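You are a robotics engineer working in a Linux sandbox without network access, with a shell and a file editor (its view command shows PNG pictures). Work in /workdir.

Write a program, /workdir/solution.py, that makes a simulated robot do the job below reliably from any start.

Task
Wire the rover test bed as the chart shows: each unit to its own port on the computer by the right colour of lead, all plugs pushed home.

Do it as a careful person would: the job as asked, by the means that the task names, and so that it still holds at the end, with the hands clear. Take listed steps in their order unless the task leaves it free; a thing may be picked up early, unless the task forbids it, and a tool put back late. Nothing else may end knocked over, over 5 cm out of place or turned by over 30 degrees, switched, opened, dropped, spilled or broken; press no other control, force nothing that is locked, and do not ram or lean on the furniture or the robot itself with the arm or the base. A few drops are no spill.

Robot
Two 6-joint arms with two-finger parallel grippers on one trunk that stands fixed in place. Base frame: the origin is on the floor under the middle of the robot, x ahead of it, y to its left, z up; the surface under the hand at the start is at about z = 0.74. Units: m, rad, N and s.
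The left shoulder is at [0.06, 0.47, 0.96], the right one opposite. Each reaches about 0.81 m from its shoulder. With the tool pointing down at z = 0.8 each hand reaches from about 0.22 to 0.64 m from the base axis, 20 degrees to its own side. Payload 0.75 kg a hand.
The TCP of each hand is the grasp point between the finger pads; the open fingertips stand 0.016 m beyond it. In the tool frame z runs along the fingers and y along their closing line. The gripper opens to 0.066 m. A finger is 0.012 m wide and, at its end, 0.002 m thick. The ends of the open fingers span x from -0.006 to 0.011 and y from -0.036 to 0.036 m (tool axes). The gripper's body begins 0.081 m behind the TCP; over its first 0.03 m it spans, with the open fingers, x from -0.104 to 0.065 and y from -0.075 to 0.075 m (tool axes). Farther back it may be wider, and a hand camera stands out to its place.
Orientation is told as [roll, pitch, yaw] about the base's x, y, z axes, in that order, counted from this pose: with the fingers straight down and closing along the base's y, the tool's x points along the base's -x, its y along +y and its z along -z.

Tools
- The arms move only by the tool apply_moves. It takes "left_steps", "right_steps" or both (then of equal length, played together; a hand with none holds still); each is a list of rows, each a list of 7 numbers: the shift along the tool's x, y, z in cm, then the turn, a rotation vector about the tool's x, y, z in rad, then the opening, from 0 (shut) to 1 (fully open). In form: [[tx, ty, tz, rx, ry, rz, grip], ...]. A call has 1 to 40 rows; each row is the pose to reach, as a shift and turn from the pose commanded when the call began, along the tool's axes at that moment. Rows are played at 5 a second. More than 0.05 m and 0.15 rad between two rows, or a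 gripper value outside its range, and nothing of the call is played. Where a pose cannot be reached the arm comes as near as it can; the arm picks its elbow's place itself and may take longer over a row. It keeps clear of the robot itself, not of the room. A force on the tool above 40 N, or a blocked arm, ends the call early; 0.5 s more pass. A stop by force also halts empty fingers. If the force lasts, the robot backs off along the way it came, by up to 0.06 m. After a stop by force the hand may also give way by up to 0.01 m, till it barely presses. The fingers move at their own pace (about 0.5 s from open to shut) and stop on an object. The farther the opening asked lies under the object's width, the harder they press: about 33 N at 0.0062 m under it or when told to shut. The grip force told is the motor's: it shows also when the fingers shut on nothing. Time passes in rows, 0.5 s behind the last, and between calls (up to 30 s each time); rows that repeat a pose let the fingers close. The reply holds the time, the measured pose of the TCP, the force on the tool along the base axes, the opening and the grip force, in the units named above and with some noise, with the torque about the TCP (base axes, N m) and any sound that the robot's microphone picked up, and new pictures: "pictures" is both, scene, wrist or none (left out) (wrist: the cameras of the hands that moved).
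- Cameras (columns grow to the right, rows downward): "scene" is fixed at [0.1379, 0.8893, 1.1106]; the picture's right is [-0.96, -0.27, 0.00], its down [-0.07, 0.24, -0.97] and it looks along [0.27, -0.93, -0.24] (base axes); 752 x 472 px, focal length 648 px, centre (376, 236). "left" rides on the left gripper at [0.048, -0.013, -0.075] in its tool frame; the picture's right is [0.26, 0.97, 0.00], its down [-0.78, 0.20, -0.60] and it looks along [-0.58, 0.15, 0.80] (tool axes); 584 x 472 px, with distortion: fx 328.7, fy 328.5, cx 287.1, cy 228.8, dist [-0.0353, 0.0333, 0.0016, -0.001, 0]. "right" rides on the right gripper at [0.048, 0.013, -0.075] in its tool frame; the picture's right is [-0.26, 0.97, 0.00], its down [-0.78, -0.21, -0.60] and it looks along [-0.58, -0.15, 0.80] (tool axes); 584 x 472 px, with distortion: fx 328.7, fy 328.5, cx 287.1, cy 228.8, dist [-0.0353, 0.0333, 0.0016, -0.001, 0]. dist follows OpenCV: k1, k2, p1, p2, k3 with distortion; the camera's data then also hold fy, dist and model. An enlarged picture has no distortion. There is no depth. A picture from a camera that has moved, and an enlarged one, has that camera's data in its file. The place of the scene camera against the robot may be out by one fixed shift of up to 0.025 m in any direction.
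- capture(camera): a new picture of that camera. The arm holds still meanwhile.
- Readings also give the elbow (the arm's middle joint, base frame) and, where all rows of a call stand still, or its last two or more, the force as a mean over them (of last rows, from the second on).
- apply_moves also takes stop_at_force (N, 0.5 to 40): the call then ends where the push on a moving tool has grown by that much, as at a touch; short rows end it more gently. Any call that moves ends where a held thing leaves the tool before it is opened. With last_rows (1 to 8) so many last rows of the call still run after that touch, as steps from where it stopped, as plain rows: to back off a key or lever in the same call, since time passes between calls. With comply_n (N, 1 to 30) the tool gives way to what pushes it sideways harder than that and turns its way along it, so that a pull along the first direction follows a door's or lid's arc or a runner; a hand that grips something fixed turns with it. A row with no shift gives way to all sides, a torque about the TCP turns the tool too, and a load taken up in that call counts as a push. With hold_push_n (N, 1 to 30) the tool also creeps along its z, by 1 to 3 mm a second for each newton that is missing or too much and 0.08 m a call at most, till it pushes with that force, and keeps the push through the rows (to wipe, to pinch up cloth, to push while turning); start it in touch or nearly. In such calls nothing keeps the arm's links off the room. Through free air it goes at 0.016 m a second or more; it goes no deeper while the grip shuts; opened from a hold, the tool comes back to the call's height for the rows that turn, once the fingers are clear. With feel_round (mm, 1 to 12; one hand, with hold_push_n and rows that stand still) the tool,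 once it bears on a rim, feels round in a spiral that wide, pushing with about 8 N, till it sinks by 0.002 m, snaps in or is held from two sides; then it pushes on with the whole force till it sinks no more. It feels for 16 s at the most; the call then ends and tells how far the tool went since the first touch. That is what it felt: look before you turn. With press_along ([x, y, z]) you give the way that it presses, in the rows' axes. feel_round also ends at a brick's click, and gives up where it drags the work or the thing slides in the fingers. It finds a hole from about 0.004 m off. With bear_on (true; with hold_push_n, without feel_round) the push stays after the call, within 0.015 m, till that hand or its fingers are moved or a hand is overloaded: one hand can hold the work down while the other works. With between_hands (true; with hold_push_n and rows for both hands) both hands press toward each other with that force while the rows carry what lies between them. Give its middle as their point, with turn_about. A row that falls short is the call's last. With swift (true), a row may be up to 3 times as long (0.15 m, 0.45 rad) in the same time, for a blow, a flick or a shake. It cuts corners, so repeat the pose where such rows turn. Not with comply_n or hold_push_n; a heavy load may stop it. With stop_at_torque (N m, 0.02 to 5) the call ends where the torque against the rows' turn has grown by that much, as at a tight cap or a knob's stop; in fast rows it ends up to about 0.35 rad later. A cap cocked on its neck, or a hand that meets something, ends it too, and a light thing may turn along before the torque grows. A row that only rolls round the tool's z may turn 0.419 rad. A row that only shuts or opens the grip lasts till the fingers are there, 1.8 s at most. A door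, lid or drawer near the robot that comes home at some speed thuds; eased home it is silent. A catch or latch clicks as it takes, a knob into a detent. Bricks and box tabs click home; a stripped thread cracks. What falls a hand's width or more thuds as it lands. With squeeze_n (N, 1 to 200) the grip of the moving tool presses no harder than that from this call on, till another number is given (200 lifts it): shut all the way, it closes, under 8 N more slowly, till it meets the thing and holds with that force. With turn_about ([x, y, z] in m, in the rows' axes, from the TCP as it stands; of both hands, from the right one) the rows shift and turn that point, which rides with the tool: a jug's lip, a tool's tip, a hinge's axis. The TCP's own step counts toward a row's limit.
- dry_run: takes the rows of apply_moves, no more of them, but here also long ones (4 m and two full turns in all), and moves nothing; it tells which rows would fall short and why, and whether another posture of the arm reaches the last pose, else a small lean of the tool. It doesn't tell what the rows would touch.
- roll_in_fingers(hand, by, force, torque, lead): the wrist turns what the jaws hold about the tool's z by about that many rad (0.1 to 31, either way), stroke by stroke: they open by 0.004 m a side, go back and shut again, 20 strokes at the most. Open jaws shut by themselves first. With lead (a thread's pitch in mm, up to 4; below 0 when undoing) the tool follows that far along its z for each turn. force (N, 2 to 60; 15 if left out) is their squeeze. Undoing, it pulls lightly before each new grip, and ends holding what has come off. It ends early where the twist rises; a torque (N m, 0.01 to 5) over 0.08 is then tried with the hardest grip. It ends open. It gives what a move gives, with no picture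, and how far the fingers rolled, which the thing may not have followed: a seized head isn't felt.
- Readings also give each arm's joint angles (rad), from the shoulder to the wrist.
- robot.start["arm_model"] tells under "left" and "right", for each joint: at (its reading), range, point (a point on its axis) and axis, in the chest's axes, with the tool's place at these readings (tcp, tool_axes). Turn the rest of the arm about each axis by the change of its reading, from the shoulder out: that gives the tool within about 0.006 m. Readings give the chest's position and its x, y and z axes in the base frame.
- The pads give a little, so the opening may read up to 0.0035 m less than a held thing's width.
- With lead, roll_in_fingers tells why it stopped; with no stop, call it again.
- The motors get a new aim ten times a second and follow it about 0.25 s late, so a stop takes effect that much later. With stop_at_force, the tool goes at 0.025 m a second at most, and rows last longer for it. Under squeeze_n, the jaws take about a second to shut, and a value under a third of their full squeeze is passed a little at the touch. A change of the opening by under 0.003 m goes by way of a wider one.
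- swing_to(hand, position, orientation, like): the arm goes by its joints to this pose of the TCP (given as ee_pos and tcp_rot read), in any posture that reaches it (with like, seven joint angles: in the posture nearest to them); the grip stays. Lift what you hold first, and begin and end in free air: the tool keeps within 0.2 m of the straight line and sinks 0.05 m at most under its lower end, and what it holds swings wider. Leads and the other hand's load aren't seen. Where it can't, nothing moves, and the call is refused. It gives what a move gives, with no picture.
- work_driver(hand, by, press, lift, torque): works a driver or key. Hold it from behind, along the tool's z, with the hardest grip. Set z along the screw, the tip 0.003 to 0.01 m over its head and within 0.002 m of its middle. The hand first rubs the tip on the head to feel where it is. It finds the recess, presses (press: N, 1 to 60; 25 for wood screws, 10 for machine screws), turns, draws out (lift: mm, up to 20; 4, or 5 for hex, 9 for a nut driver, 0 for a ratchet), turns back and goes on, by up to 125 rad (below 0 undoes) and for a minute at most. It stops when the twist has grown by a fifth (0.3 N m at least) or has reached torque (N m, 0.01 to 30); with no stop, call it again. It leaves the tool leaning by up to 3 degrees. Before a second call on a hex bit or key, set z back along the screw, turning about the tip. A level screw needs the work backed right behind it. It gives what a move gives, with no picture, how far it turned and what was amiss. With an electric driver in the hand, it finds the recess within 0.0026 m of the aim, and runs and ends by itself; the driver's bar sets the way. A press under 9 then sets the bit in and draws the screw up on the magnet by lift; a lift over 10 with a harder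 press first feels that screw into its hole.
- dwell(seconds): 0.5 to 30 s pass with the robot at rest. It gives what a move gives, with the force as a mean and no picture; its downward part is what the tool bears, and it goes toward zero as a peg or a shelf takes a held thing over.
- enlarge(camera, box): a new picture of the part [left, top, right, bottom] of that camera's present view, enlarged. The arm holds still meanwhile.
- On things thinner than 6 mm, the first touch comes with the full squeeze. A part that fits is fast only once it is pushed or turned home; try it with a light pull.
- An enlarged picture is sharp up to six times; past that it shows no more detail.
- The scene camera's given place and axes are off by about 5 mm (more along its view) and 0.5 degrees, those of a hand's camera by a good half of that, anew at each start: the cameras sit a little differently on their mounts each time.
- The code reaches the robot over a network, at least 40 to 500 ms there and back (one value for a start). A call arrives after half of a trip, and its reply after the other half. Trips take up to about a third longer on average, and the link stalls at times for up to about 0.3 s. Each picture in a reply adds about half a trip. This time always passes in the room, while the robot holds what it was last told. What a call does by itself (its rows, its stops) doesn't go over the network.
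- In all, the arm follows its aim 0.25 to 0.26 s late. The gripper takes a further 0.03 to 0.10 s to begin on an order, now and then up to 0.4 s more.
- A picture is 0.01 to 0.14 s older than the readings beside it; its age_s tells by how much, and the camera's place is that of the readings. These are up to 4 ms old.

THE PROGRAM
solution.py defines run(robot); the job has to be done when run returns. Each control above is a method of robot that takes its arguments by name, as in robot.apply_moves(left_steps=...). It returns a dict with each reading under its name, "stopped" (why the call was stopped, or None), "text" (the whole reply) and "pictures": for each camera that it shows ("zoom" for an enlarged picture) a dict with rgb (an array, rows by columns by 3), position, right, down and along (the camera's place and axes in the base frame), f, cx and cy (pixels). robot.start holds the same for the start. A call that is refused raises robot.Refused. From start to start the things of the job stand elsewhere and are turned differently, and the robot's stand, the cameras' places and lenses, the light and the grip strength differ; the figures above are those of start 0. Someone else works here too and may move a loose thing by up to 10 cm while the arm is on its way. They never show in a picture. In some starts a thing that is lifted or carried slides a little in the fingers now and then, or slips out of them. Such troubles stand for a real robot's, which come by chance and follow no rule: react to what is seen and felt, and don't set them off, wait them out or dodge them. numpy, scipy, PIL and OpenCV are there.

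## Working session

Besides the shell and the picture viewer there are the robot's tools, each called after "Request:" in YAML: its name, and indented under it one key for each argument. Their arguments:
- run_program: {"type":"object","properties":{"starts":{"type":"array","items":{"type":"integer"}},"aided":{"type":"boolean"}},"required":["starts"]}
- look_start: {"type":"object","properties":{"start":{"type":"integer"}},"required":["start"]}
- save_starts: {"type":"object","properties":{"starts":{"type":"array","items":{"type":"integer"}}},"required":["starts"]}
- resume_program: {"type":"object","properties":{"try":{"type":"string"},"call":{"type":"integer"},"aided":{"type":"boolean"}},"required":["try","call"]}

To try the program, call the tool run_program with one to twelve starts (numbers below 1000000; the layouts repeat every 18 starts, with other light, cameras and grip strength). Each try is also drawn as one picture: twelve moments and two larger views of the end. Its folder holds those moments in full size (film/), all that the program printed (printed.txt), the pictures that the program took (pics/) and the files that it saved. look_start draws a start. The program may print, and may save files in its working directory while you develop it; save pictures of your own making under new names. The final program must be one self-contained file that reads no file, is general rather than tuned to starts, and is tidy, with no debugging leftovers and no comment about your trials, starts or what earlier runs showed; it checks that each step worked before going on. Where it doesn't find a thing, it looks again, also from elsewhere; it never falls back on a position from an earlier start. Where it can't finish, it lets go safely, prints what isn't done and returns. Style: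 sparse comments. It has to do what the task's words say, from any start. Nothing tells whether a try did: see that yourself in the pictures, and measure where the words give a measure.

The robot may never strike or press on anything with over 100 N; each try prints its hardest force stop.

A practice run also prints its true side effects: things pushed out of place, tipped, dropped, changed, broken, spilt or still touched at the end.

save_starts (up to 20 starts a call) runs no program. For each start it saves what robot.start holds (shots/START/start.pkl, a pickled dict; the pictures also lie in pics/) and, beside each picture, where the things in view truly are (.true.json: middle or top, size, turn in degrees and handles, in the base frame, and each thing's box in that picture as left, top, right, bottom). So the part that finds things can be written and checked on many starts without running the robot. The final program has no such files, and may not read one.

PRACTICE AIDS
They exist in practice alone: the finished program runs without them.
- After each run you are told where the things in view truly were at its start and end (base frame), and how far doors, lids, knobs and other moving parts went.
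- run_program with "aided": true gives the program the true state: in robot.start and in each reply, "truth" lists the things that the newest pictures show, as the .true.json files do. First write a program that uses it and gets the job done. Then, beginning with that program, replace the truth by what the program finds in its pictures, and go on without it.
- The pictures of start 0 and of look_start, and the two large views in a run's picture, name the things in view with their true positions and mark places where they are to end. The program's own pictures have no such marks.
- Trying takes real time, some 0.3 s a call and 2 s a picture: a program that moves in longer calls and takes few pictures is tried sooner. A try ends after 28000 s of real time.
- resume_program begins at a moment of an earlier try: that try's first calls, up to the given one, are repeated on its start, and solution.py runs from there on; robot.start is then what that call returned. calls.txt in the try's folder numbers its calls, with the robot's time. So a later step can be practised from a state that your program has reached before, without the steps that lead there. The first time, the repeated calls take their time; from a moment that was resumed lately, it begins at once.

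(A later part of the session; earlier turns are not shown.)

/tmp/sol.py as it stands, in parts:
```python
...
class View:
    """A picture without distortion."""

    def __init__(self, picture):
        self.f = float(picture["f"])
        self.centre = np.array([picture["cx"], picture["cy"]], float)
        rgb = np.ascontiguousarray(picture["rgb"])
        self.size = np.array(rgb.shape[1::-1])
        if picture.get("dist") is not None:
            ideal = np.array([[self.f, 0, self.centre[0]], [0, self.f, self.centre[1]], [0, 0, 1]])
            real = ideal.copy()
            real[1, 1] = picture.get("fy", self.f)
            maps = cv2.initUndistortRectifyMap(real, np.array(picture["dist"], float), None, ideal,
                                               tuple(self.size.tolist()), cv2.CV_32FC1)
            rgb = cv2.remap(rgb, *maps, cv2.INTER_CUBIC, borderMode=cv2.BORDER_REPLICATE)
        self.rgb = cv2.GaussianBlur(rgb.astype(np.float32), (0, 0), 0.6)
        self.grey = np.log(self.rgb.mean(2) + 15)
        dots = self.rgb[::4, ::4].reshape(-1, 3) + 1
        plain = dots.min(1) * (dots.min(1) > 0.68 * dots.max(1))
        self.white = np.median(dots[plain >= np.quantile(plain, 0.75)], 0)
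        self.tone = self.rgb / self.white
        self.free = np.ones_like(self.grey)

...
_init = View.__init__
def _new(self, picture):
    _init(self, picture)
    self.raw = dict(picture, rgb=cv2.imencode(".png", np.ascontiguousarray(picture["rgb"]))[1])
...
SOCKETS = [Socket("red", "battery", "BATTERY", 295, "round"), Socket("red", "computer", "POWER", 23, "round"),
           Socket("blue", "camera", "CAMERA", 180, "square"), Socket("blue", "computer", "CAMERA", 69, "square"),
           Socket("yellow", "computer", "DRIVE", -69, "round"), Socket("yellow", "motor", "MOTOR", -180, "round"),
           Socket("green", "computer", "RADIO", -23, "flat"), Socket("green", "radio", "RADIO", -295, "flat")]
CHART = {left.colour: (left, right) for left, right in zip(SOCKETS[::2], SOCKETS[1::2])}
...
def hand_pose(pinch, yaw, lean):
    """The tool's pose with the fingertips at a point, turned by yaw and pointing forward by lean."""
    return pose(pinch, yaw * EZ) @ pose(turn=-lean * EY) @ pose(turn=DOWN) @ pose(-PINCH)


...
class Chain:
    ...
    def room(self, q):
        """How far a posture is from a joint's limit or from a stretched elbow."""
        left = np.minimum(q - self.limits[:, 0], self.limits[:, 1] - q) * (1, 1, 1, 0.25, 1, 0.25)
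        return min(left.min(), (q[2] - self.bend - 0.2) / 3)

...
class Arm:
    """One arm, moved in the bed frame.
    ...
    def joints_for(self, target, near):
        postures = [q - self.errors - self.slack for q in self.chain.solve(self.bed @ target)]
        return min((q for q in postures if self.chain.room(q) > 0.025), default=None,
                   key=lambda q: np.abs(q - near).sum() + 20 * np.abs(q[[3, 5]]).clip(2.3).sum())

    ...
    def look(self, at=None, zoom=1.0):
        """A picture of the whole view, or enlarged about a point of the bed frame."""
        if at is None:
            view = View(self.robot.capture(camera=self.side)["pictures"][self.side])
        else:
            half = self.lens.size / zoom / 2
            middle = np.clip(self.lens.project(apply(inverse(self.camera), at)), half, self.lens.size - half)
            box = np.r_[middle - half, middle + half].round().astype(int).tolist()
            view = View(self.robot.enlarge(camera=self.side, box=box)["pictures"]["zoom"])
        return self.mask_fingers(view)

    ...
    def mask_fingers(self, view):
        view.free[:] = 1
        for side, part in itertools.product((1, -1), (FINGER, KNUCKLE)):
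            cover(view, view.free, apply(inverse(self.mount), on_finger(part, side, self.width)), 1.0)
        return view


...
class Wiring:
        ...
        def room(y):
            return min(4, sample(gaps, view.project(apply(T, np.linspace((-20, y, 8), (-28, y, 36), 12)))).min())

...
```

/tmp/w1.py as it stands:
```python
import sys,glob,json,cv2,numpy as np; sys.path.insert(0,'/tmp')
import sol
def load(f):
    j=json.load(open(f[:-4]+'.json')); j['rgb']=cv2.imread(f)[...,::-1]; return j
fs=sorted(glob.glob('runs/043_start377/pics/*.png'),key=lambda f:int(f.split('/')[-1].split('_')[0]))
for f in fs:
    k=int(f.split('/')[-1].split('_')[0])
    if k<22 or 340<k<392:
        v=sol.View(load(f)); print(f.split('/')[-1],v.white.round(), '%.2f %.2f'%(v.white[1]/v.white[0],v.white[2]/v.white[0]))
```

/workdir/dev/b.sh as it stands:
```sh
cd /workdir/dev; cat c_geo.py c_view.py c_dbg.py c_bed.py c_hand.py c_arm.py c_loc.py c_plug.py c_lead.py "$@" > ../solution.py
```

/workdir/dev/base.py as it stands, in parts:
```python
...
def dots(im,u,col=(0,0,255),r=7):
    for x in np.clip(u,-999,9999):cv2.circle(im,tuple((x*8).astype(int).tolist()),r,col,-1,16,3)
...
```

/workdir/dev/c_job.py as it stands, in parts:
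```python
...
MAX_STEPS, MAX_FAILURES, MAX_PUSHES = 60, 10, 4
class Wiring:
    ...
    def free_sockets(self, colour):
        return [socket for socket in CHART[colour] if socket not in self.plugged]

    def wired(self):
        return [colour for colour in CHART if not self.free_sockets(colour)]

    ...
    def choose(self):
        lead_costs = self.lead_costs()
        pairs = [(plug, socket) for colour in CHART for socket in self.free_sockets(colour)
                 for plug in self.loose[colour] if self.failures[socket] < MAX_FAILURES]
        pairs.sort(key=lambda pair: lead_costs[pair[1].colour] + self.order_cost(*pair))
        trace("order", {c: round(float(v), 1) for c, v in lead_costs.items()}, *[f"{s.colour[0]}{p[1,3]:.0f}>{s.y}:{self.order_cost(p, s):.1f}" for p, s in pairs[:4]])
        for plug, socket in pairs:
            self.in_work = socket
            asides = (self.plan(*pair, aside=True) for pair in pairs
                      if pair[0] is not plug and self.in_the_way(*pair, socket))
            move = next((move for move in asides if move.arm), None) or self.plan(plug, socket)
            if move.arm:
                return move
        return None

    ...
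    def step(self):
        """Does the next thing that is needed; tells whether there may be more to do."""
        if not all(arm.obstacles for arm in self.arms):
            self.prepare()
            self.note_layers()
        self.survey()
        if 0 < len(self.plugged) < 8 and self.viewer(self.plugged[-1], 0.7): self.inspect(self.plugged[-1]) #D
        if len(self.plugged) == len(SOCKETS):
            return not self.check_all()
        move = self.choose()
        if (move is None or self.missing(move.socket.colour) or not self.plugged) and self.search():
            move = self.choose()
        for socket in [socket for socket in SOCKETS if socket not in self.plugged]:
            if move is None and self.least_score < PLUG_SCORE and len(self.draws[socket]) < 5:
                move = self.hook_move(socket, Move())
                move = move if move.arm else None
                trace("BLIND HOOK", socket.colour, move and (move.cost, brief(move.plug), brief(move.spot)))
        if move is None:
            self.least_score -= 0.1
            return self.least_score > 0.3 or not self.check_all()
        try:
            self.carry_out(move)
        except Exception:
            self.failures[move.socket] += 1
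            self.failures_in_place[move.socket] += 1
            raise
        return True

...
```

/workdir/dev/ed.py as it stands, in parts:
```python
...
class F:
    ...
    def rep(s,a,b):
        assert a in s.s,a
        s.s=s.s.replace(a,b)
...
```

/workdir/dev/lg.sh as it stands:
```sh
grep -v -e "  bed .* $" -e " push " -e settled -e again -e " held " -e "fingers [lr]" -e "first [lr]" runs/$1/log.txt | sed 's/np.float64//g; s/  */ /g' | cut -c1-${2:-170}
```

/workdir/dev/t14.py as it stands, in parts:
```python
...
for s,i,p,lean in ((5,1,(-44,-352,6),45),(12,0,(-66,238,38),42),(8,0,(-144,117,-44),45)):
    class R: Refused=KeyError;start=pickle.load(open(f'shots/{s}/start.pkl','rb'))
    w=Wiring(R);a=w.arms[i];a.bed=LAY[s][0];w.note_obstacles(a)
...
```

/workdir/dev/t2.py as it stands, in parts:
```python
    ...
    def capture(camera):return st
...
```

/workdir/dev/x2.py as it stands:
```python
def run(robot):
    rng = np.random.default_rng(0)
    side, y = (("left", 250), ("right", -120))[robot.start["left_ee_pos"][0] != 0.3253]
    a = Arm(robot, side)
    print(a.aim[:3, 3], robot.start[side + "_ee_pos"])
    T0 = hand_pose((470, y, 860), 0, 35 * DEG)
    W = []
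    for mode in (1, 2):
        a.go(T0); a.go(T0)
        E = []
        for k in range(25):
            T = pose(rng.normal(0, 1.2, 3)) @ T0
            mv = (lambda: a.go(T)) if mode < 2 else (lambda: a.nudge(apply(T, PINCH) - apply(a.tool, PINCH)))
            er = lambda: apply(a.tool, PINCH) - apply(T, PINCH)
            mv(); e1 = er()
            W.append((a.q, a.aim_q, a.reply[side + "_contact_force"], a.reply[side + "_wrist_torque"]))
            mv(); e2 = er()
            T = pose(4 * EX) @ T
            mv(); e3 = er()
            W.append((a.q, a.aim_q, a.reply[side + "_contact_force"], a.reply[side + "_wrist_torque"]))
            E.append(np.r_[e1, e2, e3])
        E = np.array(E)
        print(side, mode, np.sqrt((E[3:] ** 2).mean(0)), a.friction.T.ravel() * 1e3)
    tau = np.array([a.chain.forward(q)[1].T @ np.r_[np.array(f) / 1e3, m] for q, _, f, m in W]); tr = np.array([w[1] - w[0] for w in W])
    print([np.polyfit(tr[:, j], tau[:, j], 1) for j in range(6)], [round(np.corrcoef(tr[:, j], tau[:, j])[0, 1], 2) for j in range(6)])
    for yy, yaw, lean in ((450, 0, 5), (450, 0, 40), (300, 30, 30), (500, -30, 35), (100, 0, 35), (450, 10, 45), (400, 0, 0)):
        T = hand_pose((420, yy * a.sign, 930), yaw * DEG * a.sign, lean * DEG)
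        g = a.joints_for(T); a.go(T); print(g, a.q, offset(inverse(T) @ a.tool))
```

```bash
cd /workdir/dev; cat > /tmp/e3.py <<'E'
import sys; sys.path.insert(0,'.')
from ed import F
with F('c_view.py') as f:
    f.rep('''    """A picture without distortion."""

    def __init__(self, picture):''','''    """A picture without distortion; cast is roughly the colour that its camera gives to grey things."""

    def __init__(self, picture, cast=None):''')
    f.rep('''        plain = dots.min(1) * (dots.min(1) > 0.68 * dots.max(1))
        self.white = np.median(dots[plain >= np.quantile(plain, 0.75)], 0)
        self.tone = self.rgb / self.white
''','''        even = dots / (np.median(dots[dots.sum(1) >= np.median(dots.sum(1))], 0) if cast is None else cast)
        plain = even.min(1) * (even.min(1) > 0.68 * even.max(1))
        self.white = np.median(dots[plain >= np.quantile(plain, 0.75)], 0)
        tone = self.rgb / self.white
        self.tone = np.where(self.rgb > 248, tone.max(2, keepdims=True), tone)
''')
with F('c_arm.py') as f:
    f.rep('''            view = View(self.robot.capture(camera=self.side)["pictures"][self.side])''','''            picture = self.robot.capture(camera=self.side)["pictures"][self.side]''')
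    f.rep('''            view = View(self.robot.enlarge(camera=self.side, box=box)["pictures"]["zoom"])
        return self.mask_fingers(view)''','''            picture = self.robot.enlarge(camera=self.side, box=box)["pictures"]["zoom"]
        return self.mask_fingers(View(picture, self.lens.white))''')
with F('c_dbg.py') as f:
    f.rep('''def _new(self, picture):
    _init(self, picture)''','''STRESS = []
def _new(self, picture, cast=None):
    for gain, blur, noise in STRESS:
        im = picture["rgb"].astype("f4")
        if blur: im = cv2.GaussianBlur(im, (0, 0), blur)
        im = im * np.array(gain, "f4") + noise * np.random.randn(*im.shape)
        picture = dict(picture, rgb=im.clip(0, 255).round().astype("u1"))
    _init(self, picture, cast)''')
with F('c_job.py') as f:
    f.rep('''        for socket in [socket for socket in SOCKETS if socket not in self.plugged]:
            if move is None and''','''        for socket in self.open_sockets():
            if move is None and''')
    f.rep('''    def wired(self):''','''    def open_sockets(self):
        """The free sockets that have not been given up."""
        return [socket for socket in SOCKETS if socket not in self.plugged and self.failures[socket] < MAX_FAILURES]

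    def wired(self):''')
    f.rep('''        pairs = [(plug, socket) for colour in CHART for socket in self.free_sockets(colour)
                 for plug in self.loose[colour] if self.failures[socket] < MAX_FAILURES]
''','''        pairs = [(plug, socket) for socket in self.open_sockets() for plug in self.loose[socket.colour]]
''')
E
python3 /tmp/e3.py; cat c_geo.py c_view.py c_dbg.py c_bed.py c_hand.py c_arm.py c_loc.py c_plug.py c_lead.py c_job.py > /tmp/sol.py; cd ..; python3 /tmp/w1.py | tail -11
cat > /tmp/w4.py <<'E'
import sys,glob,json,cv2,numpy as np
for d in ('036_start88','043_start377','043_start386','042_start362'):
  for side in('left','right'):
    out=[]
    for f in sorted(glob.glob(f'runs/{d}/pics/*_{side}.png'))[:32]:
        g=cv2.imread(f).astype('f4').mean(2);c=np.quantile(g,.75)
        gr=np.hypot(*np.gradient(g));rng=cv2.dilate(g,np.ones((11,11)))-cv2.erode(g,np.ones((11,11)))
        m=(rng>.6*c)&(gr>=cv2.dilate(gr,np.ones((11,11))))
        out.append(np.median(rng[m]/gr[m]))
    print(d,side,*['%.1f'%x for x in out])
E
python3 /tmp/w4.py; cat dev/c_loc.py
```

```text
021_right.png [255. 190. 147.] 0.74 0.58
351_zoom.png [169. 121.  92.] 0.72 0.55
353_zoom.png [156. 112.  86.] 0.72 0.55
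367_left.png [168. 175. 168.] 1.04 1.00
368_right.png [237. 171. 132.] 0.72 0.56
370_right.png [228. 165. 129.] 0.72 0.56
372_zoom.png [166. 119.  90.] 0.72 0.54
380_zoom.png [161. 115.  87.] 0.71 0.54
388_left.png [164. 171. 164.] 1.04 1.00
389_right.png [238. 172. 133.] 0.72 0.56
391_right.png [226. 164. 129.] 0.73 0.57
036_start88 left 1.9 1.9 1.9 1.9 1.9 1.8 1.8 1.8 1.8 1.8 1.8 1.8 2.0 2.1 1.8 1.9 1.8 1.9 2.1 1.8 1.8 1.8
036_start88 right 1.9 1.8 1.9 1.9 1.8 1.8 1.9 1.8 1.9 1.8 1.9 2.0 1.8 1.8 1.8 1.8 1.8 1.9 1.8 1.9 1.8 1.9
043_start377 left 1.8 1.7 1.8 1.9 1.8 1.7 1.8 1.7 1.9 1.7 1.8 1.9 1.8 1.8 1.7 1.7 1.8 1.8 1.8 1.8 1.8 1.7 1.9 1.7 1.7 1.7 1.8 1.7 1.8 1.7 1.7 1.7
043_start377 right 1.7 1.6 1.8 1.7 1.7 1.8 1.7 1.6 1.6 1.6 1.8 1.7 1.6 1.6 1.7 1.6 1.6 1.8 1.6 1.8 1.9 1.9 1.6 1.6 1.6 1.6 1.9 1.7 1.7 1.6 1.7 1.6
043_start386 left 2.2 2.3 2.3 2.2 2.2 2.2 2.2 2.2 2.2 2.2 2.2 2.2 2.2 2.2 2.2 2.2 2.2 2.2 2.2 2.2 2.2 2.2 2.3 2.2 2.2
043_start386 right 3.1 3.1 3.2 3.1 3.0 3.1 3.1 3.2 3.2 3.3 3.2 3.3 3.2 3.2 3.3 3.2 3.2 3.1 3.2 3.3 3.4 3.3 3.1 3.2 3.3 3.3 3.1 3.3 3.2 3.2 3.2 3.1
042_start362 left 2.6 2.9 2.8 2.6 2.6 2.7 2.7 2.7 2.7 2.6 2.7 2.7 2.7 2.6 2.7 2.7 2.7 2.7 2.7 2.8 2.8 2.8 2.7 2.7 2.7
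042_start362 right 1.9 1.9 1.9 1.9 1.8 1.8 1.9 1.8 2.0 1.8 1.8 1.8 1.8 1.8 1.8 2.0 1.9 1.9 1.8 1.8 1.8 1.8
def calibrate_camera(arm):
    """Finds how the camera sits on the hand from the outline of the open fingers."""
    view = arm.look()
    everywhere, outline, told = np.ones_like(view.grey), finger_outline(arm.width), inverse(arm.mount)
    start = best_shift(view, view.grey, everywhere, outline, [pose(d * EZ) @ told for d in (-6, -3, 0, 3, 6)], 8, 2)
    fit = Fit(view, view.grey, everywhere, lambda eye: outline, start, told,
              weights(3, 3, 3, 0.006, 0.006, 0.006), (6, 4, 3, 3), 0.08)
    trace("fingers", arm.side, fit.share, offset(fit.pose @ arm.mount) / U, view=view, fits=[fit])
    if fit.share < 0.9:
        return False
    arm.mount = inverse(fit.pose)
    return True


def first_sight(arm):
    view, camera, best = arm.look(), arm.bed @ arm.camera, None
    for bed in guess_bed(view, camera):
        T = inverse(camera) @ bed
        starts = [pose(depth * EZ, roll * DEG * EZ) @ T for depth in (-12, 0, 12) for roll in (-3, -1.5, 0, 1.5, 3)]
        T = best_shift(view, view.grey, view.free, bed_outline(inverse(T)[:3, 3], 2.5), starts, 18, 2.5)
        fit = Fit(view, view.grey, view.free, lambda eye: bed_outline(eye, 2), T, T,
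                  weights(30, 30, 30, 0.06, 0.06, 0.06), (8, 6, 5, 4, 3, 3), 0.04)
        best = fit if best is None or fit.count > best.count else best
        if best.share > 0.9 and best.count > 200:
            break
    sockets = sum(socket_share(best, socket) > 0.75 for socket in SOCKETS)
    trace("first", arm.side, best.count, best.share, sockets, offset(camera @ best.pose) / U, view=view, fits=[best])
    if RESUMED: best.share += 0.16; sockets = 2 #D
    if best.share < 0.7 or sockets < 2:
        return False
    found = camera @ best.pose
    arm.bed = pose((found[0, 3], found[1, 3], TABLE), heading(found) * EZ)
    arm.learn_bed(best)
    return True


def sight_bed(arm, view, plugs):
    """Fits the bed to a picture, leaving out the plugs, and corrects the arm's pose by it."""
    expected, stiffness = arm.expect_bed()
    eye, free = arm.camera[:3, 3], view.free.copy()
    for colour, plug in plugs:
        hide_plug(view, free, expected @ plug, colour, 0.8)
    points = apply(expected, bed_outline(eye, 2)[:, :3])
    points = points[view.inside(view.project(points)) & (sample(free, view.project(points)) > 0.5)]
    if len(points) < 12:
        trace("no bed", view=view)
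        return None
    scale = view.f / np.median(points[:, 2])
    spacing, fits = float(np.clip(4 / scale, 0.6, 2.5)), []
    for span in (0, 4, 8, 12 + 8 / scale):
        start = expected
        if span:
            starts = [pose(d * span * EZ, r * DEG * EZ) @ expected for d in (-0.5, 0, 0.5) for r in (-1.5, 0, 1.5)]
            start = best_shift(view, view.grey, free, bed_outline(eye, spacing), starts, span,
                               max(1.5, span * scale / 12))
        fits.append(Fit(view, view.grey, free, lambda eye: bed_outline(eye, spacing), start, expected,
                        stiffness / 2, (5 + scale, 4 + scale / 2, 4, 3, 3), 0.035))
        if fits[-1].share > 0.8:
            break
    fit = max(fits, key=lambda fit: fit.count * (1.1 if fit is fits[0] else 1))
    before = arm.tool #D
    good = fit.count >= 35 and fit.share > 0.55
    if good:
        arm.learn_bed(fit)
    trace("  bed", arm.side, len(fits), fit.count, fit.share, (arm.tool - before)[:3, 3], rotvec(arm.tool @ inverse(before)) / DEG, "" if good else "POOR", view=view, fits=[fit])
    return fit if good else None
```

```bash
cd /workdir; python3 - <<'E'
import pickle
cases={1:((1.39,1,.77),0,0),2:((.72,1,1.3),0,0),5:((.85,1.12,.85),0,0),6:((1.15,.88,1.15),0,0),10:((1.6,1.6,1.6),0,0),11:((.4,.4,.4),0,2),13:((1,1,1),1.6,2),14:((.5,.55,.65),1,2)}
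t=[(list(map(float,pickle.load(open(f'shots/{s}/start.pkl','rb'))['left_ee_pos'])),c) for s,c in cases.items()]
open('dev/x7.py','w').write(f'''

_run = run
def run(robot):
    STRESS.append(min({t!r}, key=lambda c: np.linalg.norm(np.subtract(c[0], robot.start["left_ee_pos"])))[1])
    print(STRESS)
    _run(robot)
''')
print([x[0] for x in t])
E
sh dev/b.sh c_job.py x7.py
```

```text
[[0.2691, 0.1097, 1.068], [0.3383, 0.1021, 0.9888], [0.2796, 0.0731, 1.0582], [0.313, 0.166, 1.0598], [0.3144, 0.1634, 1.09], [0.391, 0.3725, 1.0152], [0.3431, 0.2388, 1.0676], [0.3353, 0.1116, 0.9888]]
```

Request:
run_program:
  starts: [1,2,5,6,10,11,13,14]
  aided: true

```text
start 1: the program ran to its end; ended at 589 s after 416 calls; force stops 0; side effects: none; picture: runs/044_start1/film.png
truly, at the start (base frame, m): blue lead middle [0.299, -0.107, 0.744]; blue plug middle [0.361, -0.003, 0.747], turned -61.0 degrees; blue plug middle [0.421, -0.119, 0.747], turned -65.0 degrees; red lead middle [0.305, 0.34, 0.743]; red plug middle [0.425, 0.344, 0.747], turned -121.0 degrees; red plug middle [0.358, 0.233, 0.747], turned -121.0 degrees; green lead middle [0.334, -0.118, 0.743]; green plug middle [0.441, -0.055, 0.747], turned -92.0 degrees; green plug middle [0.425, -0.187, 0.747], turned -88.0 degrees; yellow lead middle [0.334, 0.144, 0.743]; yellow plug middle [0.425, 0.23, 0.747], turned -83.0 degrees; yellow plug middle [0.44, 0.1, 0.747], turned -83.0 degrees
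truly, at the end (base frame, m): blue lead middle [0.422, 0.153, 0.761]; blue plug middle [0.522, 0.21, 0.78], turned -91.0 degrees; blue plug middle [0.522, 0.099, 0.78], turned -90.0 degrees; red lead middle [0.448, 0.19, 0.767]; red plug middle [0.521, 0.325, 0.78], turned -90.0 degrees; red plug middle [0.521, 0.053, 0.781], turned -90.0 degrees; green lead middle [0.448, -0.129, 0.77]; green plug middle [0.521, 0.007, 0.78], turned -90.0 degrees; green plug middle [0.521, -0.265, 0.78], turned -90.0 degrees; yellow lead middle [0.422, -0.104, 0.759]; yellow plug middle [0.521, -0.039, 0.78], turned -90.0 degrees; yellow plug middle [0.521, -0.15, 0.78], turned -90.0 degrees
[((1.39, 1, 0.77), 0, 0)]
All eight plugs are home.
8 plugged 937 s real 103 cpu

start 2: the program ran to its end; ended at 460 s after 347 calls; force stops 0; side effects: none; picture: runs/044_start2/film.png
truly, at the start (base frame, m): blue lead middle [0.281, -0.103, 0.743]; blue plug middle [0.398, -0.073, 0.747], turned -108.0 degrees; blue plug middle [0.358, -0.197, 0.747], turned -108.0 degrees; red lead middle [0.341, 0.311, 0.743]; red plug middle [0.457, 0.343, 0.747], turned -108.0 degrees; red plug middle [0.417, 0.219, 0.747], turned -108.0 degrees; green lead middle [0.344, -0.332, 0.743]; green plug middle [0.461, -0.315, 0.747], turned -115.0 degrees; green plug middle [0.408, -0.433, 0.747], turned -115.0 degrees; yellow lead middle [0.275, 0.071, 0.743]; yellow plug middle [0.353, 0.162, 0.747], turned -73.0 degrees; yellow plug middle [0.39, 0.038, 0.747], turned -73.0 degrees; wiring chart middle [0.737, -0.012, 0.873], turned -84.0 degrees
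truly, at the end (base frame, m): blue lead middle [0.372, 0.103, 0.761]; blue plug middle [0.472, 0.16, 0.78], turned -90.0 degrees; blue plug middle [0.472, 0.049, 0.78], turned -90.0 degrees; red lead middle [0.398, 0.139, 0.767]; red plug middle [0.47, 0.275, 0.78], turned -90.0 degrees; red plug middle [0.471, 0.003, 0.78], turned -90.0 degrees; green lead middle [0.397, -0.179, 0.771]; green plug middle [0.47, -0.043, 0.78], turned -89.0 degrees; green plug middle [0.47, -0.315, 0.78], turned -90.0 degrees; yellow lead middle [0.372, -0.144, 0.759]; yellow plug middle [0.471, -0.089, 0.78], turned -90.0 degrees; yellow plug middle [0.471, -0.2, 0.78], turned -90.0 degrees
[((0.72, 1, 1.3), 0, 0)]
A step did not work: a pose is out of reach.
A step did not work: another lead came up with the plug.
A step did not work: another lead came up with the plug.
All eight plugs are home.
8 plugged 759 s real 66 cpu

start 5: the program ran to its end; ended at 503 s after 335 calls; force stops 0; side effects: none; picture: runs/044_start5/film.png
truly, at the start (base frame, m): blue lead middle [0.329, -0.165, 0.744]; blue plug middle [0.402, -0.068, 0.747], turned -70.0 degrees; blue plug middle [0.447, -0.19, 0.747], turned -69.0 degrees; red lead middle [0.28, 0.11, 0.743]; red plug middle [0.357, 0.202, 0.747], turned -73.0 degrees; red plug middle [0.395, 0.078, 0.747], turned -73.0 degrees; green lead middle [0.375, -0.314, 0.743]; green plug middle [0.469, -0.24, 0.747], turned -85.0 degrees; green plug middle [0.481, -0.37, 0.747], turned -85.0 degrees; yellow lead middle [0.361, -0.063, 0.743]; yellow plug middle [0.448, 0.019, 0.747], turned -80.0 degrees; yellow plug middle [0.471, -0.109, 0.747], turned -80.0 degrees
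truly, at the end (base frame, m): blue lead middle [0.422, 0.102, 0.761]; blue plug middle [0.522, 0.16, 0.78], turned -90.0 degrees; blue plug middle [0.522, 0.049, 0.78], turned -90.0 degrees; red lead middle [0.448, 0.139, 0.766]; red plug middle [0.521, 0.275, 0.78], turned -90.0 degrees; red plug middle [0.521, 0.003, 0.78], turned -90.0 degrees; green lead middle [0.448, -0.178, 0.771]; green plug middle [0.52, -0.043, 0.78], turned -89.0 degrees; green plug middle [0.521, -0.315, 0.78], turned -90.0 degrees; yellow lead middle [0.422, -0.144, 0.76]; yellow plug middle [0.521, -0.089, 0.78], turned -90.0 degrees; yellow plug middle [0.521, -0.2, 0.78], turned -90.0 degrees
[((0.85, 1.12, 0.85), 0, 0)]
All eight plugs are home.
8 plugged 765 s real 65 cpu

start 6: the program ran to its end; ended at 450 s after 273 calls; force stops 0; side effects: none; picture: runs/044_start6/film.png
truly, at the start (base frame, m): blue lead middle [0.331, -0.073, 0.743]; blue plug middle [0.417, 0.011, 0.747], turned -79.0 degrees; blue plug middle [0.445, -0.116, 0.747], turned -78.0 degrees; red lead middle [0.343, 0.216, 0.743]; red plug middle [0.438, 0.289, 0.747], turned -85.0 degrees; red plug middle [0.448, 0.159, 0.747], turned -85.0 degrees; green lead middle [0.296, -0.23, 0.743]; green plug middle [0.408, -0.191, 0.747], turned -104.0 degrees; green plug middle [0.378, -0.317, 0.747], turned -104.0 degrees; yellow lead middle [0.279, -0.037, 0.744]; yellow plug middle [0.333, 0.063, 0.747], turned -64.0 degrees; yellow plug middle [0.4, -0.039, 0.747], turned -62.0 degrees; wiring chart middle [0.736, -0.052, 0.873], turned -80.0 degrees
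truly, at the end (base frame, m): blue lead middle [0.372, 0.154, 0.761]; blue plug middle [0.472, 0.21, 0.78], turned -90.0 degrees; blue plug middle [0.472, 0.099, 0.78], turned -90.0 degrees; red lead middle [0.397, 0.189, 0.769]; red plug middle [0.471, 0.325, 0.78], turned -90.0 degrees; red plug middle [0.471, 0.053, 0.78], turned -90.0 degrees; green lead middle [0.397, -0.129, 0.771]; green plug middle [0.47, 0.007, 0.78], turned -89.0 degrees; green plug middle [0.47, -0.265, 0.78], turned -91.0 degrees; yellow lead middle [0.372, -0.095, 0.76]; yellow plug middle [0.471, -0.039, 0.78], turned -90.0 degrees; yellow plug middle [0.471, -0.15, 0.78], turned -90.0 degrees
[((1.15, 0.88, 1.15), 0, 0)]
All eight plugs are home.
8 plugged 683 s real 52 cpu

start 10: the program ran to its end; ended at 458 s after 329 calls; force stops 0; side effects: none; picture: runs/044_start10/film.png
truly, at the start (base frame, m): blue lead middle [0.382, -0.108, 0.743]; blue plug middle [0.425, 0.005, 0.747], turned -53.0 degrees; blue plug middle [0.503, -0.099, 0.747], turned -53.0 degrees; red lead middle [0.335, 0.378, 0.743]; red plug middle [0.455, 0.381, 0.747], turned -122.0 degrees; red plug middle [0.386, 0.27, 0.747], turned -122.0 degrees; green lead middle [0.265, -0.264, 0.743]; green plug middle [0.353, -0.183, 0.747], turned -80.0 degrees; green plug middle [0.375, -0.311, 0.747], turned -80.0 degrees; yellow lead middle [0.302, 0.074, 0.743]; yellow plug middle [0.359, 0.179, 0.747], turned -62.0 degrees; yellow plug middle [0.421, 0.065, 0.747], turned -62.0 degrees
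truly, at the end (base frame, m): blue lead middle [0.422, 0.154, 0.761]; blue plug middle [0.522, 0.21, 0.78], turned -90.0 degrees; blue plug middle [0.522, 0.099, 0.78], turned -90.0 degrees; red lead middle [0.446, 0.189, 0.772]; red plug middle [0.52, 0.325, 0.781], turned -90.0 degrees; red plug middle [0.521, 0.053, 0.78], turned -91.0 degrees; green lead middle [0.447, -0.129, 0.772]; green plug middle [0.52, 0.006, 0.78], turned -89.0 degrees; green plug middle [0.52, -0.265, 0.78], turned -91.0 degrees; yellow lead middle [0.422, -0.095, 0.76]; yellow plug middle [0.521, -0.039, 0.78], turned -89.0 degrees; yellow plug middle [0.521, -0.15, 0.78], turned -90.0 degrees
[((1.6, 1.6, 1.6), 0, 0)]
All eight plugs are home.
8 plugged 728 s real 45 cpu

start 11: the program ran to its end; ended at 447 s after 330 calls; force stops 0; side effects: none; picture: runs/044_start11/film.png
truly, at the start (base frame, m): blue lead middle [0.397, -0.046, 0.743]; blue plug middle [0.493, 0.016, 0.747], turned -84.0 degrees; blue plug middle [0.506, -0.114, 0.747], turned -84.0 degrees; red lead middle [0.338, 0.387, 0.743]; red plug middle [0.411, 0.482, 0.747], turned -71.0 degrees; red plug middle [0.454, 0.359, 0.747], turned -71.0 degrees; green lead middle [0.348, -0.222, 0.743]; green plug middle [0.412, -0.122, 0.747], turned -65.0 degrees; green plug middle [0.466, -0.24, 0.747], turned -65.0 degrees; yellow lead middle [0.39, 0.167, 0.743]; yellow plug middle [0.504, 0.206, 0.747], turned -104.0 degrees; yellow plug middle [0.472, 0.079, 0.747], turned -104.0 degrees
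truly, at the end (base frame, m): blue lead middle [0.423, 0.269, 0.761]; blue plug middle [0.522, 0.31, 0.78], turned -90.0 degrees; blue plug middle [0.522, 0.199, 0.78], turned -90.0 degrees; red lead middle [0.447, 0.289, 0.771]; red plug middle [0.521, 0.425, 0.78], turned -90.0 degrees; red plug middle [0.521, 0.153, 0.78], turned -90.0 degrees; green lead middle [0.447, -0.029, 0.771]; green plug middle [0.52, 0.107, 0.78], turned -88.0 degrees; green plug middle [0.52, -0.165, 0.78], turned -90.0 degrees; yellow lead middle [0.422, 0.007, 0.76]; yellow plug middle [0.521, 0.061, 0.78], turned -91.0 degrees; yellow plug middle [0.521, -0.05, 0.78], turned -90.0 degrees
[((0.4, 0.4, 0.4), 0, 2)]
All eight plugs are home.
8 plugged 733 s real 61 cpu

start 13: the program ran to its end; ended at 582 s after 404 calls; force stops 0; side effects: none; picture: runs/044_start13/film.png
truly, at the start (base frame, m): blue lead middle [0.305, 0.046, 0.743]; blue plug middle [0.425, 0.055, 0.747], turned -118.0 degrees; blue plug middle [0.364, -0.059, 0.747], turned -118.0 degrees; red lead middle [0.324, 0.391, 0.743]; red plug middle [0.428, 0.452, 0.747], turned -93.0 degrees; red plug middle [0.422, 0.322, 0.747], turned -93.0 degrees; green lead middle [0.391, -0.156, 0.743]; green plug middle [0.503, -0.117, 0.747], turned -104.0 degrees; green plug middle [0.472, -0.243, 0.747], turned -104.0 degrees; yellow lead middle [0.334, 0.202, 0.743]; yellow plug middle [0.436, 0.265, 0.747], turned -91.0 degrees; yellow plug middle [0.433, 0.135, 0.747], turned -91.0 degrees
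truly, at the end (base frame, m): blue lead middle [0.422, 0.205, 0.761]; blue plug middle [0.523, 0.26, 0.78], turned -90.0 degrees; blue plug middle [0.522, 0.149, 0.78], turned -90.0 degrees; red lead middle [0.447, 0.239, 0.771]; red plug middle [0.521, 0.375, 0.78], turned -90.0 degrees; red plug middle [0.521, 0.103, 0.78], turned -91.0 degrees; green lead middle [0.449, -0.08, 0.766]; green plug middle [0.52, 0.057, 0.78], turned -89.0 degrees; green plug middle [0.521, -0.215, 0.78], turned -90.0 degrees; yellow lead middle [0.422, -0.045, 0.761]; yellow plug middle [0.521, 0.011, 0.781], turned -90.0 degrees; yellow plug middle [0.521, -0.1, 0.78], turned -90.0 degrees
[((1, 1, 1), 1.6, 2)]
A step did not work: another lead came up with the plug.
The blue plug is not home in CAMERA on the camera.
The yellow plug is not home in MOTOR on the motor.
The green plug is not home in RADIO on the radio.
All eight plugs are home.
8 plugged 860 s real 90 cpu

start 14: the program ran to its end; ended at 533 s after 349 calls; force stops 0; side effects: none; picture: runs/044_start14/film.png
truly, at the start (base frame, m): blue lead middle [0.379, -0.065, 0.744]; blue plug middle [0.463, 0.003, 0.747], turned -76.0 degrees; blue plug middle [0.495, -0.123, 0.747], turned -76.0 degrees; red lead middle [0.311, 0.185, 0.743]; red plug middle [0.357, 0.295, 0.747], turned -55.0 degrees; red plug middle [0.43, 0.188, 0.747], turned -55.0 degrees; green lead middle [0.327, -0.361, 0.743]; green plug middle [0.409, -0.275, 0.747], turned -77.0 degrees; green plug middle [0.439, -0.401, 0.747], turned -77.0 degrees; yellow lead middle [0.296, -0.088, 0.743]; yellow plug middle [0.387, -0.011, 0.747], turned -83.0 degrees; yellow plug middle [0.403, -0.14, 0.747], turned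 -83.0 degrees
truly, at the end (base frame, m): blue lead middle [0.425, 0.072, 0.761]; blue plug middle [0.522, 0.11, 0.78], turned -90.0 degrees; blue plug middle [0.522, -0.001, 0.78], turned -90.0 degrees; red lead middle [0.447, 0.089, 0.771]; red plug middle [0.521, 0.225, 0.78], turned -90.0 degrees; red plug middle [0.521, -0.047, 0.781], turned -90.0 degrees; green lead middle [0.447, -0.229, 0.772]; green plug middle [0.52, -0.093, 0.781], turned -90.0 degrees; green plug middle [0.52, -0.365, 0.78], turned -91.0 degrees; yellow lead middle [0.422, -0.195, 0.76]; yellow plug middle [0.521, -0.139, 0.78], turned -90.0 degrees; yellow plug middle [0.521, -0.25, 0.78], turned -90.0 degrees
[((0.5, 0.55, 0.65), 1, 2)]
All eight plugs are home.
8 plugged 812 s real 70 cpu
```

```bash
cd /workdir; sh dev/lg.sh 044_start2 150 | grep -B8 -A6 "out of reach" | head -30; grep -n -i -e stop -e force runs/043_start386/calls.txt | head; ls runs/043_start386; sh dev/lg.sh 044_start1 130 | grep -e plan -e search | head -40
```

```text
 TROUBLE a pose is out of reach
 survey 34.10 r(-54,234,-18) r(-8,359,-14) b(-115,-179,-15) b(-75,-58,-22) y(-81,62,19) y(-117,183,12) g(-64,-418,-24) g(-6,-301,-23) []
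 order {'red': 43.7, 'blue': 26.0, 'yellow': 25.7, 'green': 43.7} y62>-180:0.4 b-58>180:0.3 y183>-69:5.0 b-179>69:5.0
 plan yellow -180 right 0.00 lean 33 twist 0 (-81,62,19) None 
 hover [-0.2 -0.4 -0.2 0.3 1.2 -3.1]
#13 near [1.0] 109 [ 1. 0.1 -0.1 -0.2 -0.3 0.2] [-80.4 62.2 6.8 0.1 0.3 16.6]
 grip [-0. 1.1 0.6] 16.00 [-3. -6.2 2.5]
calls.txt
film
film.png
pics
printed.txt
solution.py
 plan yellow -180 right 2.07 lean 39 twist 20 (-82,71,5) None 
 search left ((330, 380, 1020), 10, 0)
 search right ((330, 380, 1020), 10, 0)
 search left ((330, 110, 1000), -25, 0)
 search right ((330, 110, 1000), -25, 0)
 plan yellow -180 right 2.12 lean 42 twist 20 (-82,72,5) None 
 plan yellow -69 right 0.10 lean 36 twist 0 (-119,106,66) None 
 plan yellow -69 left 1.43 lean 12 twist 0 (-117,110,68) (-63,37,32) 
 plan yellow -69 right 0.00 lean 33 twist 0 (-62,39,33) None 
 plan red 295 left 0.75 lean 45 twist 0 (-96,308,-27) None 
 plan red 23 left 0.17 lean 39 twist 0 (-165,192,-36) None 
 plan blue 180 left 0.00 lean 33 twist 0 (-163,-27,29) None 
 plan blue 69 left 1.36 lean 27 twist 0 (-123,-67,-84) None 
 plan green -295 right 0.17 lean 39 twist 0 (-94,-217,-6) None 
 plan green -23 right 0.21 lean 33 twist 0 (-81,-32,43) None 
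 plan green -23 right 3.06 lean 18 twist 0 (-79,-28,49) (-123,-18,60) 
 plan green -23 right 0.25 lean 36 twist 0 (-122,-24,71) None 
 plan green -23 right 4.24 lean 0 twist 0 (-120,-16,67) (-62,-235,19) 
 plan green -23 right 0.26 lean 39 twist 0 (-62,-235,19) None 
 plan green -23 right 3.74 lean 0 twist 0 (-55,-236,6) (-63,-113,29) 
 plan green -23 right 0.51 lean 42 twist 0 (-64,-114,30) None 
```

```bash
cd /workdir; head -14 runs/044_start2/log.txt | cut -c1-150; cat runs/043_start386/printed.txt; sh dev/lg.sh 044_start1 170 | grep -A100 "plan green -23" | grep -v -e grip -e near| head -60; python3 dev/ov.py 043_start386 0 12 4
```

```text
#1 fingers left 0.89 [4.3 2.9 1.  0.1 0.1 0.2]
#2 fingers left 0.94 [4.4 2.9 0.9 0.  0.1 0.1]
#3 first left 273 0.95 4 [485.1  -2.3 730.7   2.9   1.7   0.1]
#4   bed left 1 250 1.00 [-1.7  1.6 -1.2] [ 0.1  0.3 -0.3] 
#5   bed left 1 124 0.97 [-0.8 -0.5  1.3] [-0.3 -0.1  0.3] 
#6 fingers right 1.00 [-3.2 -0.3 -3.9  0.1  0.  -0.3]
#7 first right 266 0.92 4 [491.7 -31.2 738.3  -0.5   0.7  -3.2]
#8   bed right 1 220 0.99 [ 2.6 -3.5 -0.4] [-1.8 -0.5 -1. ] 
#9   bed right 1 123 0.98 [-0.4  0.1  1. ] [ 0.  -0.3  0.1] 
 TROUBLE a pose is out of reach
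#10   bed left 4 412 0.78 [-0.3 -1.3  1.4] [-0.6 -0.1 -0.2] 
#11   bed right 4 412 0.78 [-1.3  1.9  1.8] [0.8 0.1 0.6] 
 survey 34.10 r(-54,234,-18) r(-8,359,-14) b(-115,-179,-15) b(-75,-58,-22) y(-81,62,19) y(-117,183,12) g(-64,-418,-24) g(-6,-301,-23) []
 order {'red': 43.7, 'blue': 26.0, 'yellow': 25.7, 'green': 43.7} y62>-180:0.4 b-58>180:0.3 y183>-69:5.0 b-179>69:5.0
A step did not work: another lead came up with the plug.
A step did not work: another lead lies between the fingers.
All eight plugs are home.
 plan green -23 right 0.21 lean 33 twist 0 (-81,-32,43) None 
 hover [ 4.1 1.2 -1.8 -2.9 -5.5 5.2]
 plan green -23 right 3.06 lean 18 twist 0 (-79,-28,49) (-123,-18,60) 
 parting 0 [4.0, 4.0, 4.0, 4.0, 4.0]
#104 caught [0 0 0]
#105 athand 0
 survey 471.60 g(-122,-24,71) []
#109 inspect RADIO right 49 0.92 [-0.5 0.1 -0.3 0.2 2.3 0.4] -295
 order {'green': 12.0} g-24>-23:-3.0
 plan green -23 right 0.25 lean 36 twist 0 (-122,-24,71) None 
 hover [ 7.6 -0.2 -3.4 -1. 0.3 -3.8]
 plan green -23 right 4.24 lean 0 twist 0 (-120,-16,67) (-62,-235,19) 
 survey 502.80 g(-62,-235,19) []
#115 inspect RADIO right 52 0.98 [-0.6 0. -0.1 0.2 2.1 0.4] -295
 order {'green': 12.0} g-235>-23:-3.0
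 plan green -23 right 0.26 lean 39 twist 0 (-62,-235,19) None 
 swing [ -4.4 3.5 16. 12.8 3.3 -10.3] [-137.8 -267.3 100.6] None 65.80
 hover [ 6.1 -2.7 -3.4 -1.3 -5.1 -12.6]
 plan green -23 right 3.74 lean 0 twist 0 (-55,-236,6) (-63,-113,29) 
 survey 533.80 g(-64,-114,30) []
#121 inspect RADIO right 41 0.82 [-1.2 -0.1 0.1 1.7 5.8 0.9] -295
 order {'green': 12.0} g-114>-23:-3.0
 plan green -23 right 0.51 lean 42 twist 0 (-64,-114,30) None 
 swing [ -9.1 3.7 19.8 -72.1 7.9 71.6] [-142.2 -172.2 104. ] None 65.80
 hover [ 2.2 -0.1 -1.2 -6.3 -0. -1.8]
 swing [ 5.8 25.7 1.6 39.2 -7.6 -43.2] [-151.1 -147.9 203.4] None 65.80
 survey 578.40 []
#131 inspect POWER left 66 0.89 [-0.6 0. 0. -0.2 2.9 -1.6] 23
#133 inspect RADIO left 76 0.99 [-0.3 -0. -0. -0.5 0.5 -1. ] -23
#135 inspect DRIVE right 70 0.95 [-0.7 -0.1 0. 0.9 1.8 2.1] -69
#137 inspect CAMERA left 70 0.93 [-0.5 0. 0. -3.2 2.5 -0.8] 69
#139 inspect MOTOR right 72 0.95 [-0.9 -0.1 0. 1.3 1.9 1.3] -180
#141 inspect CAMERA left 71 0.93 [-0.7 0. -0.3 -3. 4.4 -2.1] 180
#144 inspect BATTERY left 78 1.00 [-0.5 0. -0.2 0.5 1.1 0.3] 295
#146 inspect RADIO right 49 0.94 [-0.5 0.1 -0.5 0.5 3.9 0.4] -295
11
```

View /workdir/view/m.png

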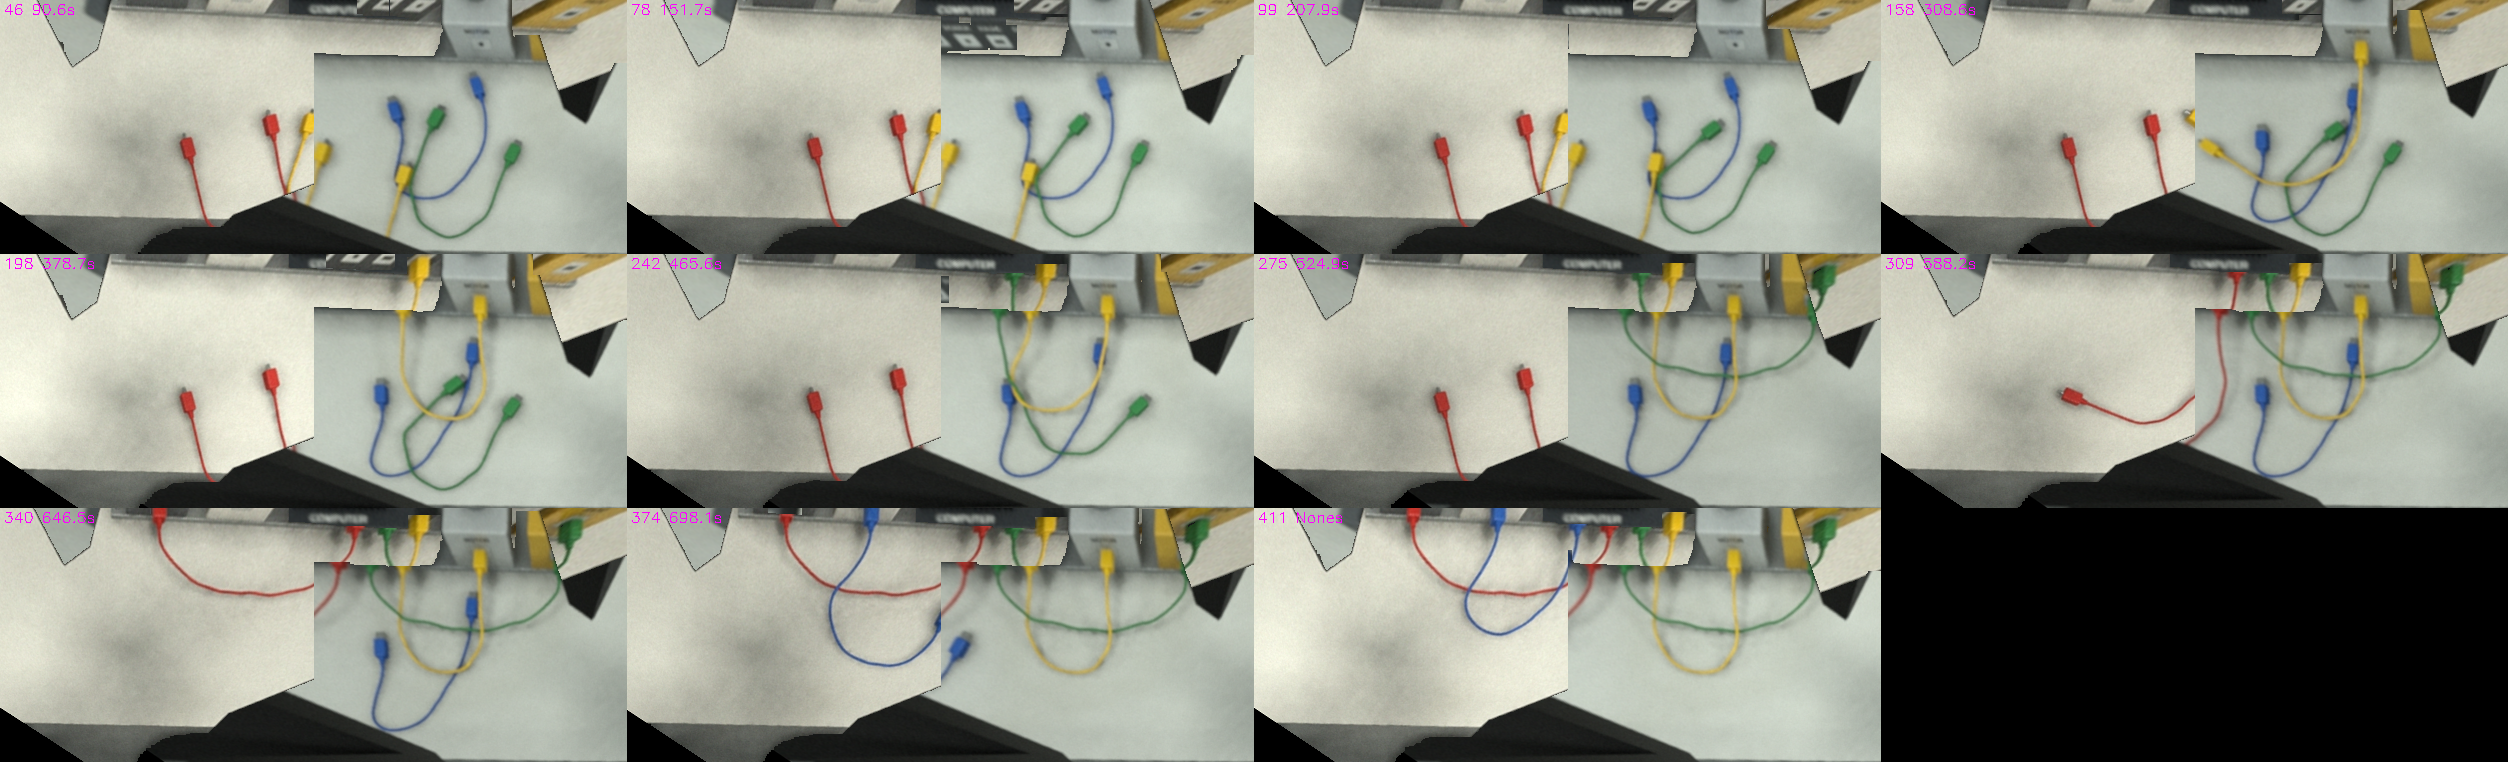

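```bash
cd /workdir; cat > /tmp/r1.py <<'E'
import sys,pickle,glob; sys.path.insert(0,'/tmp')
import sol, numpy as np
class R: pass
r=R(); r.start=pickle.load(open('/workdir/shots/2/start.pkl','rb'))
a=sol.Arm(r,"left")
print(a.chain.limits.T.round(2).tolist())
spots=[((300, 90, 1060), -20, -18),((300, 90, 1040), -20, -15),((300, 110, 1030), -20, -15),((290, 110, 1040), -20, -12),((330, 60, 1060), -20, 0),((330, 70, 1045), -20, 0),
((330, 380, 1020), 10, 0), ((330, 110, 1000), -25, 0), ((260, 150, 1020), -20, -22),((280, 430, 1020), 15, -22), ((420, 470, 1000), 25, 0), ((380, 230, 920), 0, 0),
((380, 480, 870), 20, 0), ((300, 420, 930), 0, -25), ((300, 200, 930), -20, -25),((340, 520, 870), 40, -15),((240, 310, 1090),-50,-10),((310, 360, 1020), 0, 0),
((370, 100, 900),-10,10), ((360, 30, 920),-10,10),((360, 0, 920),-10,10),((370, 0, 900),-10,10), ((320, 0, 980),-10,10)]
for spot in spots:
    T=sol.hand_pose(np.multiply(spot[0],(1,a.sign,1)),spot[1]*a.sign*sol.DEG,spot[2]*sol.DEG)
    q=a.joints_for(T,a.q)
    print(spot,None if q is None else (round(float(a.chain.room(q)),3),q.round(2).tolist()))
E
python3 /tmp/r1.py
```

```text
[[-3.05, -1.82, 0.03, -3.05, -1.83, -3.05], [3.05, 1.22, 3.11, 3.05, 2.2, 3.05]]
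((300, 90, 1060), -20, -18) (0.069, [0.92, 0.6, 0.67, 0.2, 2.13, 0.66])
((300, 90, 1040), -20, -15) (0.153, [0.94, 0.53, 0.86, 0.16, 1.97, 0.63])
((300, 110, 1030), -20, -15) (0.21, [0.91, 0.44, 1.03, 0.15, 1.89, 0.59])
((290, 110, 1040), -20, -12) (0.227, [0.94, 0.38, 1.08, 0.12, 1.85, 0.61])
((330, 60, 1060), -20, 0) (0.11, [0.98, 0.55, 0.73, -0.0, 1.87, 0.64])
((330, 70, 1045), -20, 0) (0.165, [0.97, 0.48, 0.89, -0.0, 1.77, 0.62])
((330, 380, 1020), 10, 0) (0.504, [0.32, -0.23, 1.91, -0.0, 1.46, 0.49])
((330, 110, 1000), -25, 0) (0.295, [0.92, 0.33, 1.28, -0.0, 1.53, 0.49])
((260, 150, 1020), -20, -22) (0.304, [0.9, 0.3, 1.31, 0.2, 1.86, 0.57])
((280, 430, 1020), 15, -22) (0.428, [0.06, -0.18, 1.92, 0.12, 1.77, 0.33])
((420, 470, 1000), 25, 0) (0.434, [-0.0, 0.02, 1.7, -0.0, 1.42, 0.43])
((380, 230, 920), 0, 0) (0.441, [0.64, 0.22, 1.72, -0.0, 1.21, 0.64])
((380, 480, 870), 20, 0) (0.575, [-0.03, 0.06, 2.12, -0.0, 0.96, 0.31])
((300, 420, 930), 0, -25) (0.537, [0.15, 0.03, 2.01, 0.06, 1.53, 0.13])
((300, 200, 930), -20, -25) (0.381, [0.74, 0.36, 1.54, 0.16, 1.65, 0.37])
((340, 520, 870), 40, -15) (0.562, [-0.26, 0.11, 2.08, 0.12, 1.19, 0.38])
((240, 310, 1090), -50, -10) (0.34, [0.75, -0.25, 1.71, -0.02, 1.86, -0.13])
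((310, 360, 1020), 0, 0) (0.516, [0.41, -0.27, 1.94, -0.0, 1.47, 0.41])
((370, 100, 900), -10, 10) (0.368, [0.92, 0.41, 1.5, -0.13, 1.1, 0.8])
((360, 30, 920), -10, 10) (0.253, [1.02, 0.58, 1.16, -0.14, 1.3, 0.88])
((360, 0, 920), -10, 10) (0.189, [1.05, 0.69, 0.96, -0.14, 1.38, 0.89])
((370, 0, 900), -10, 10) (0.192, [1.03, 0.72, 0.97, -0.14, 1.34, 0.88])
((320, 0, 980), -10, 10) (0.177, [1.12, 0.59, 0.93, -0.14, 1.52, 0.94])
```

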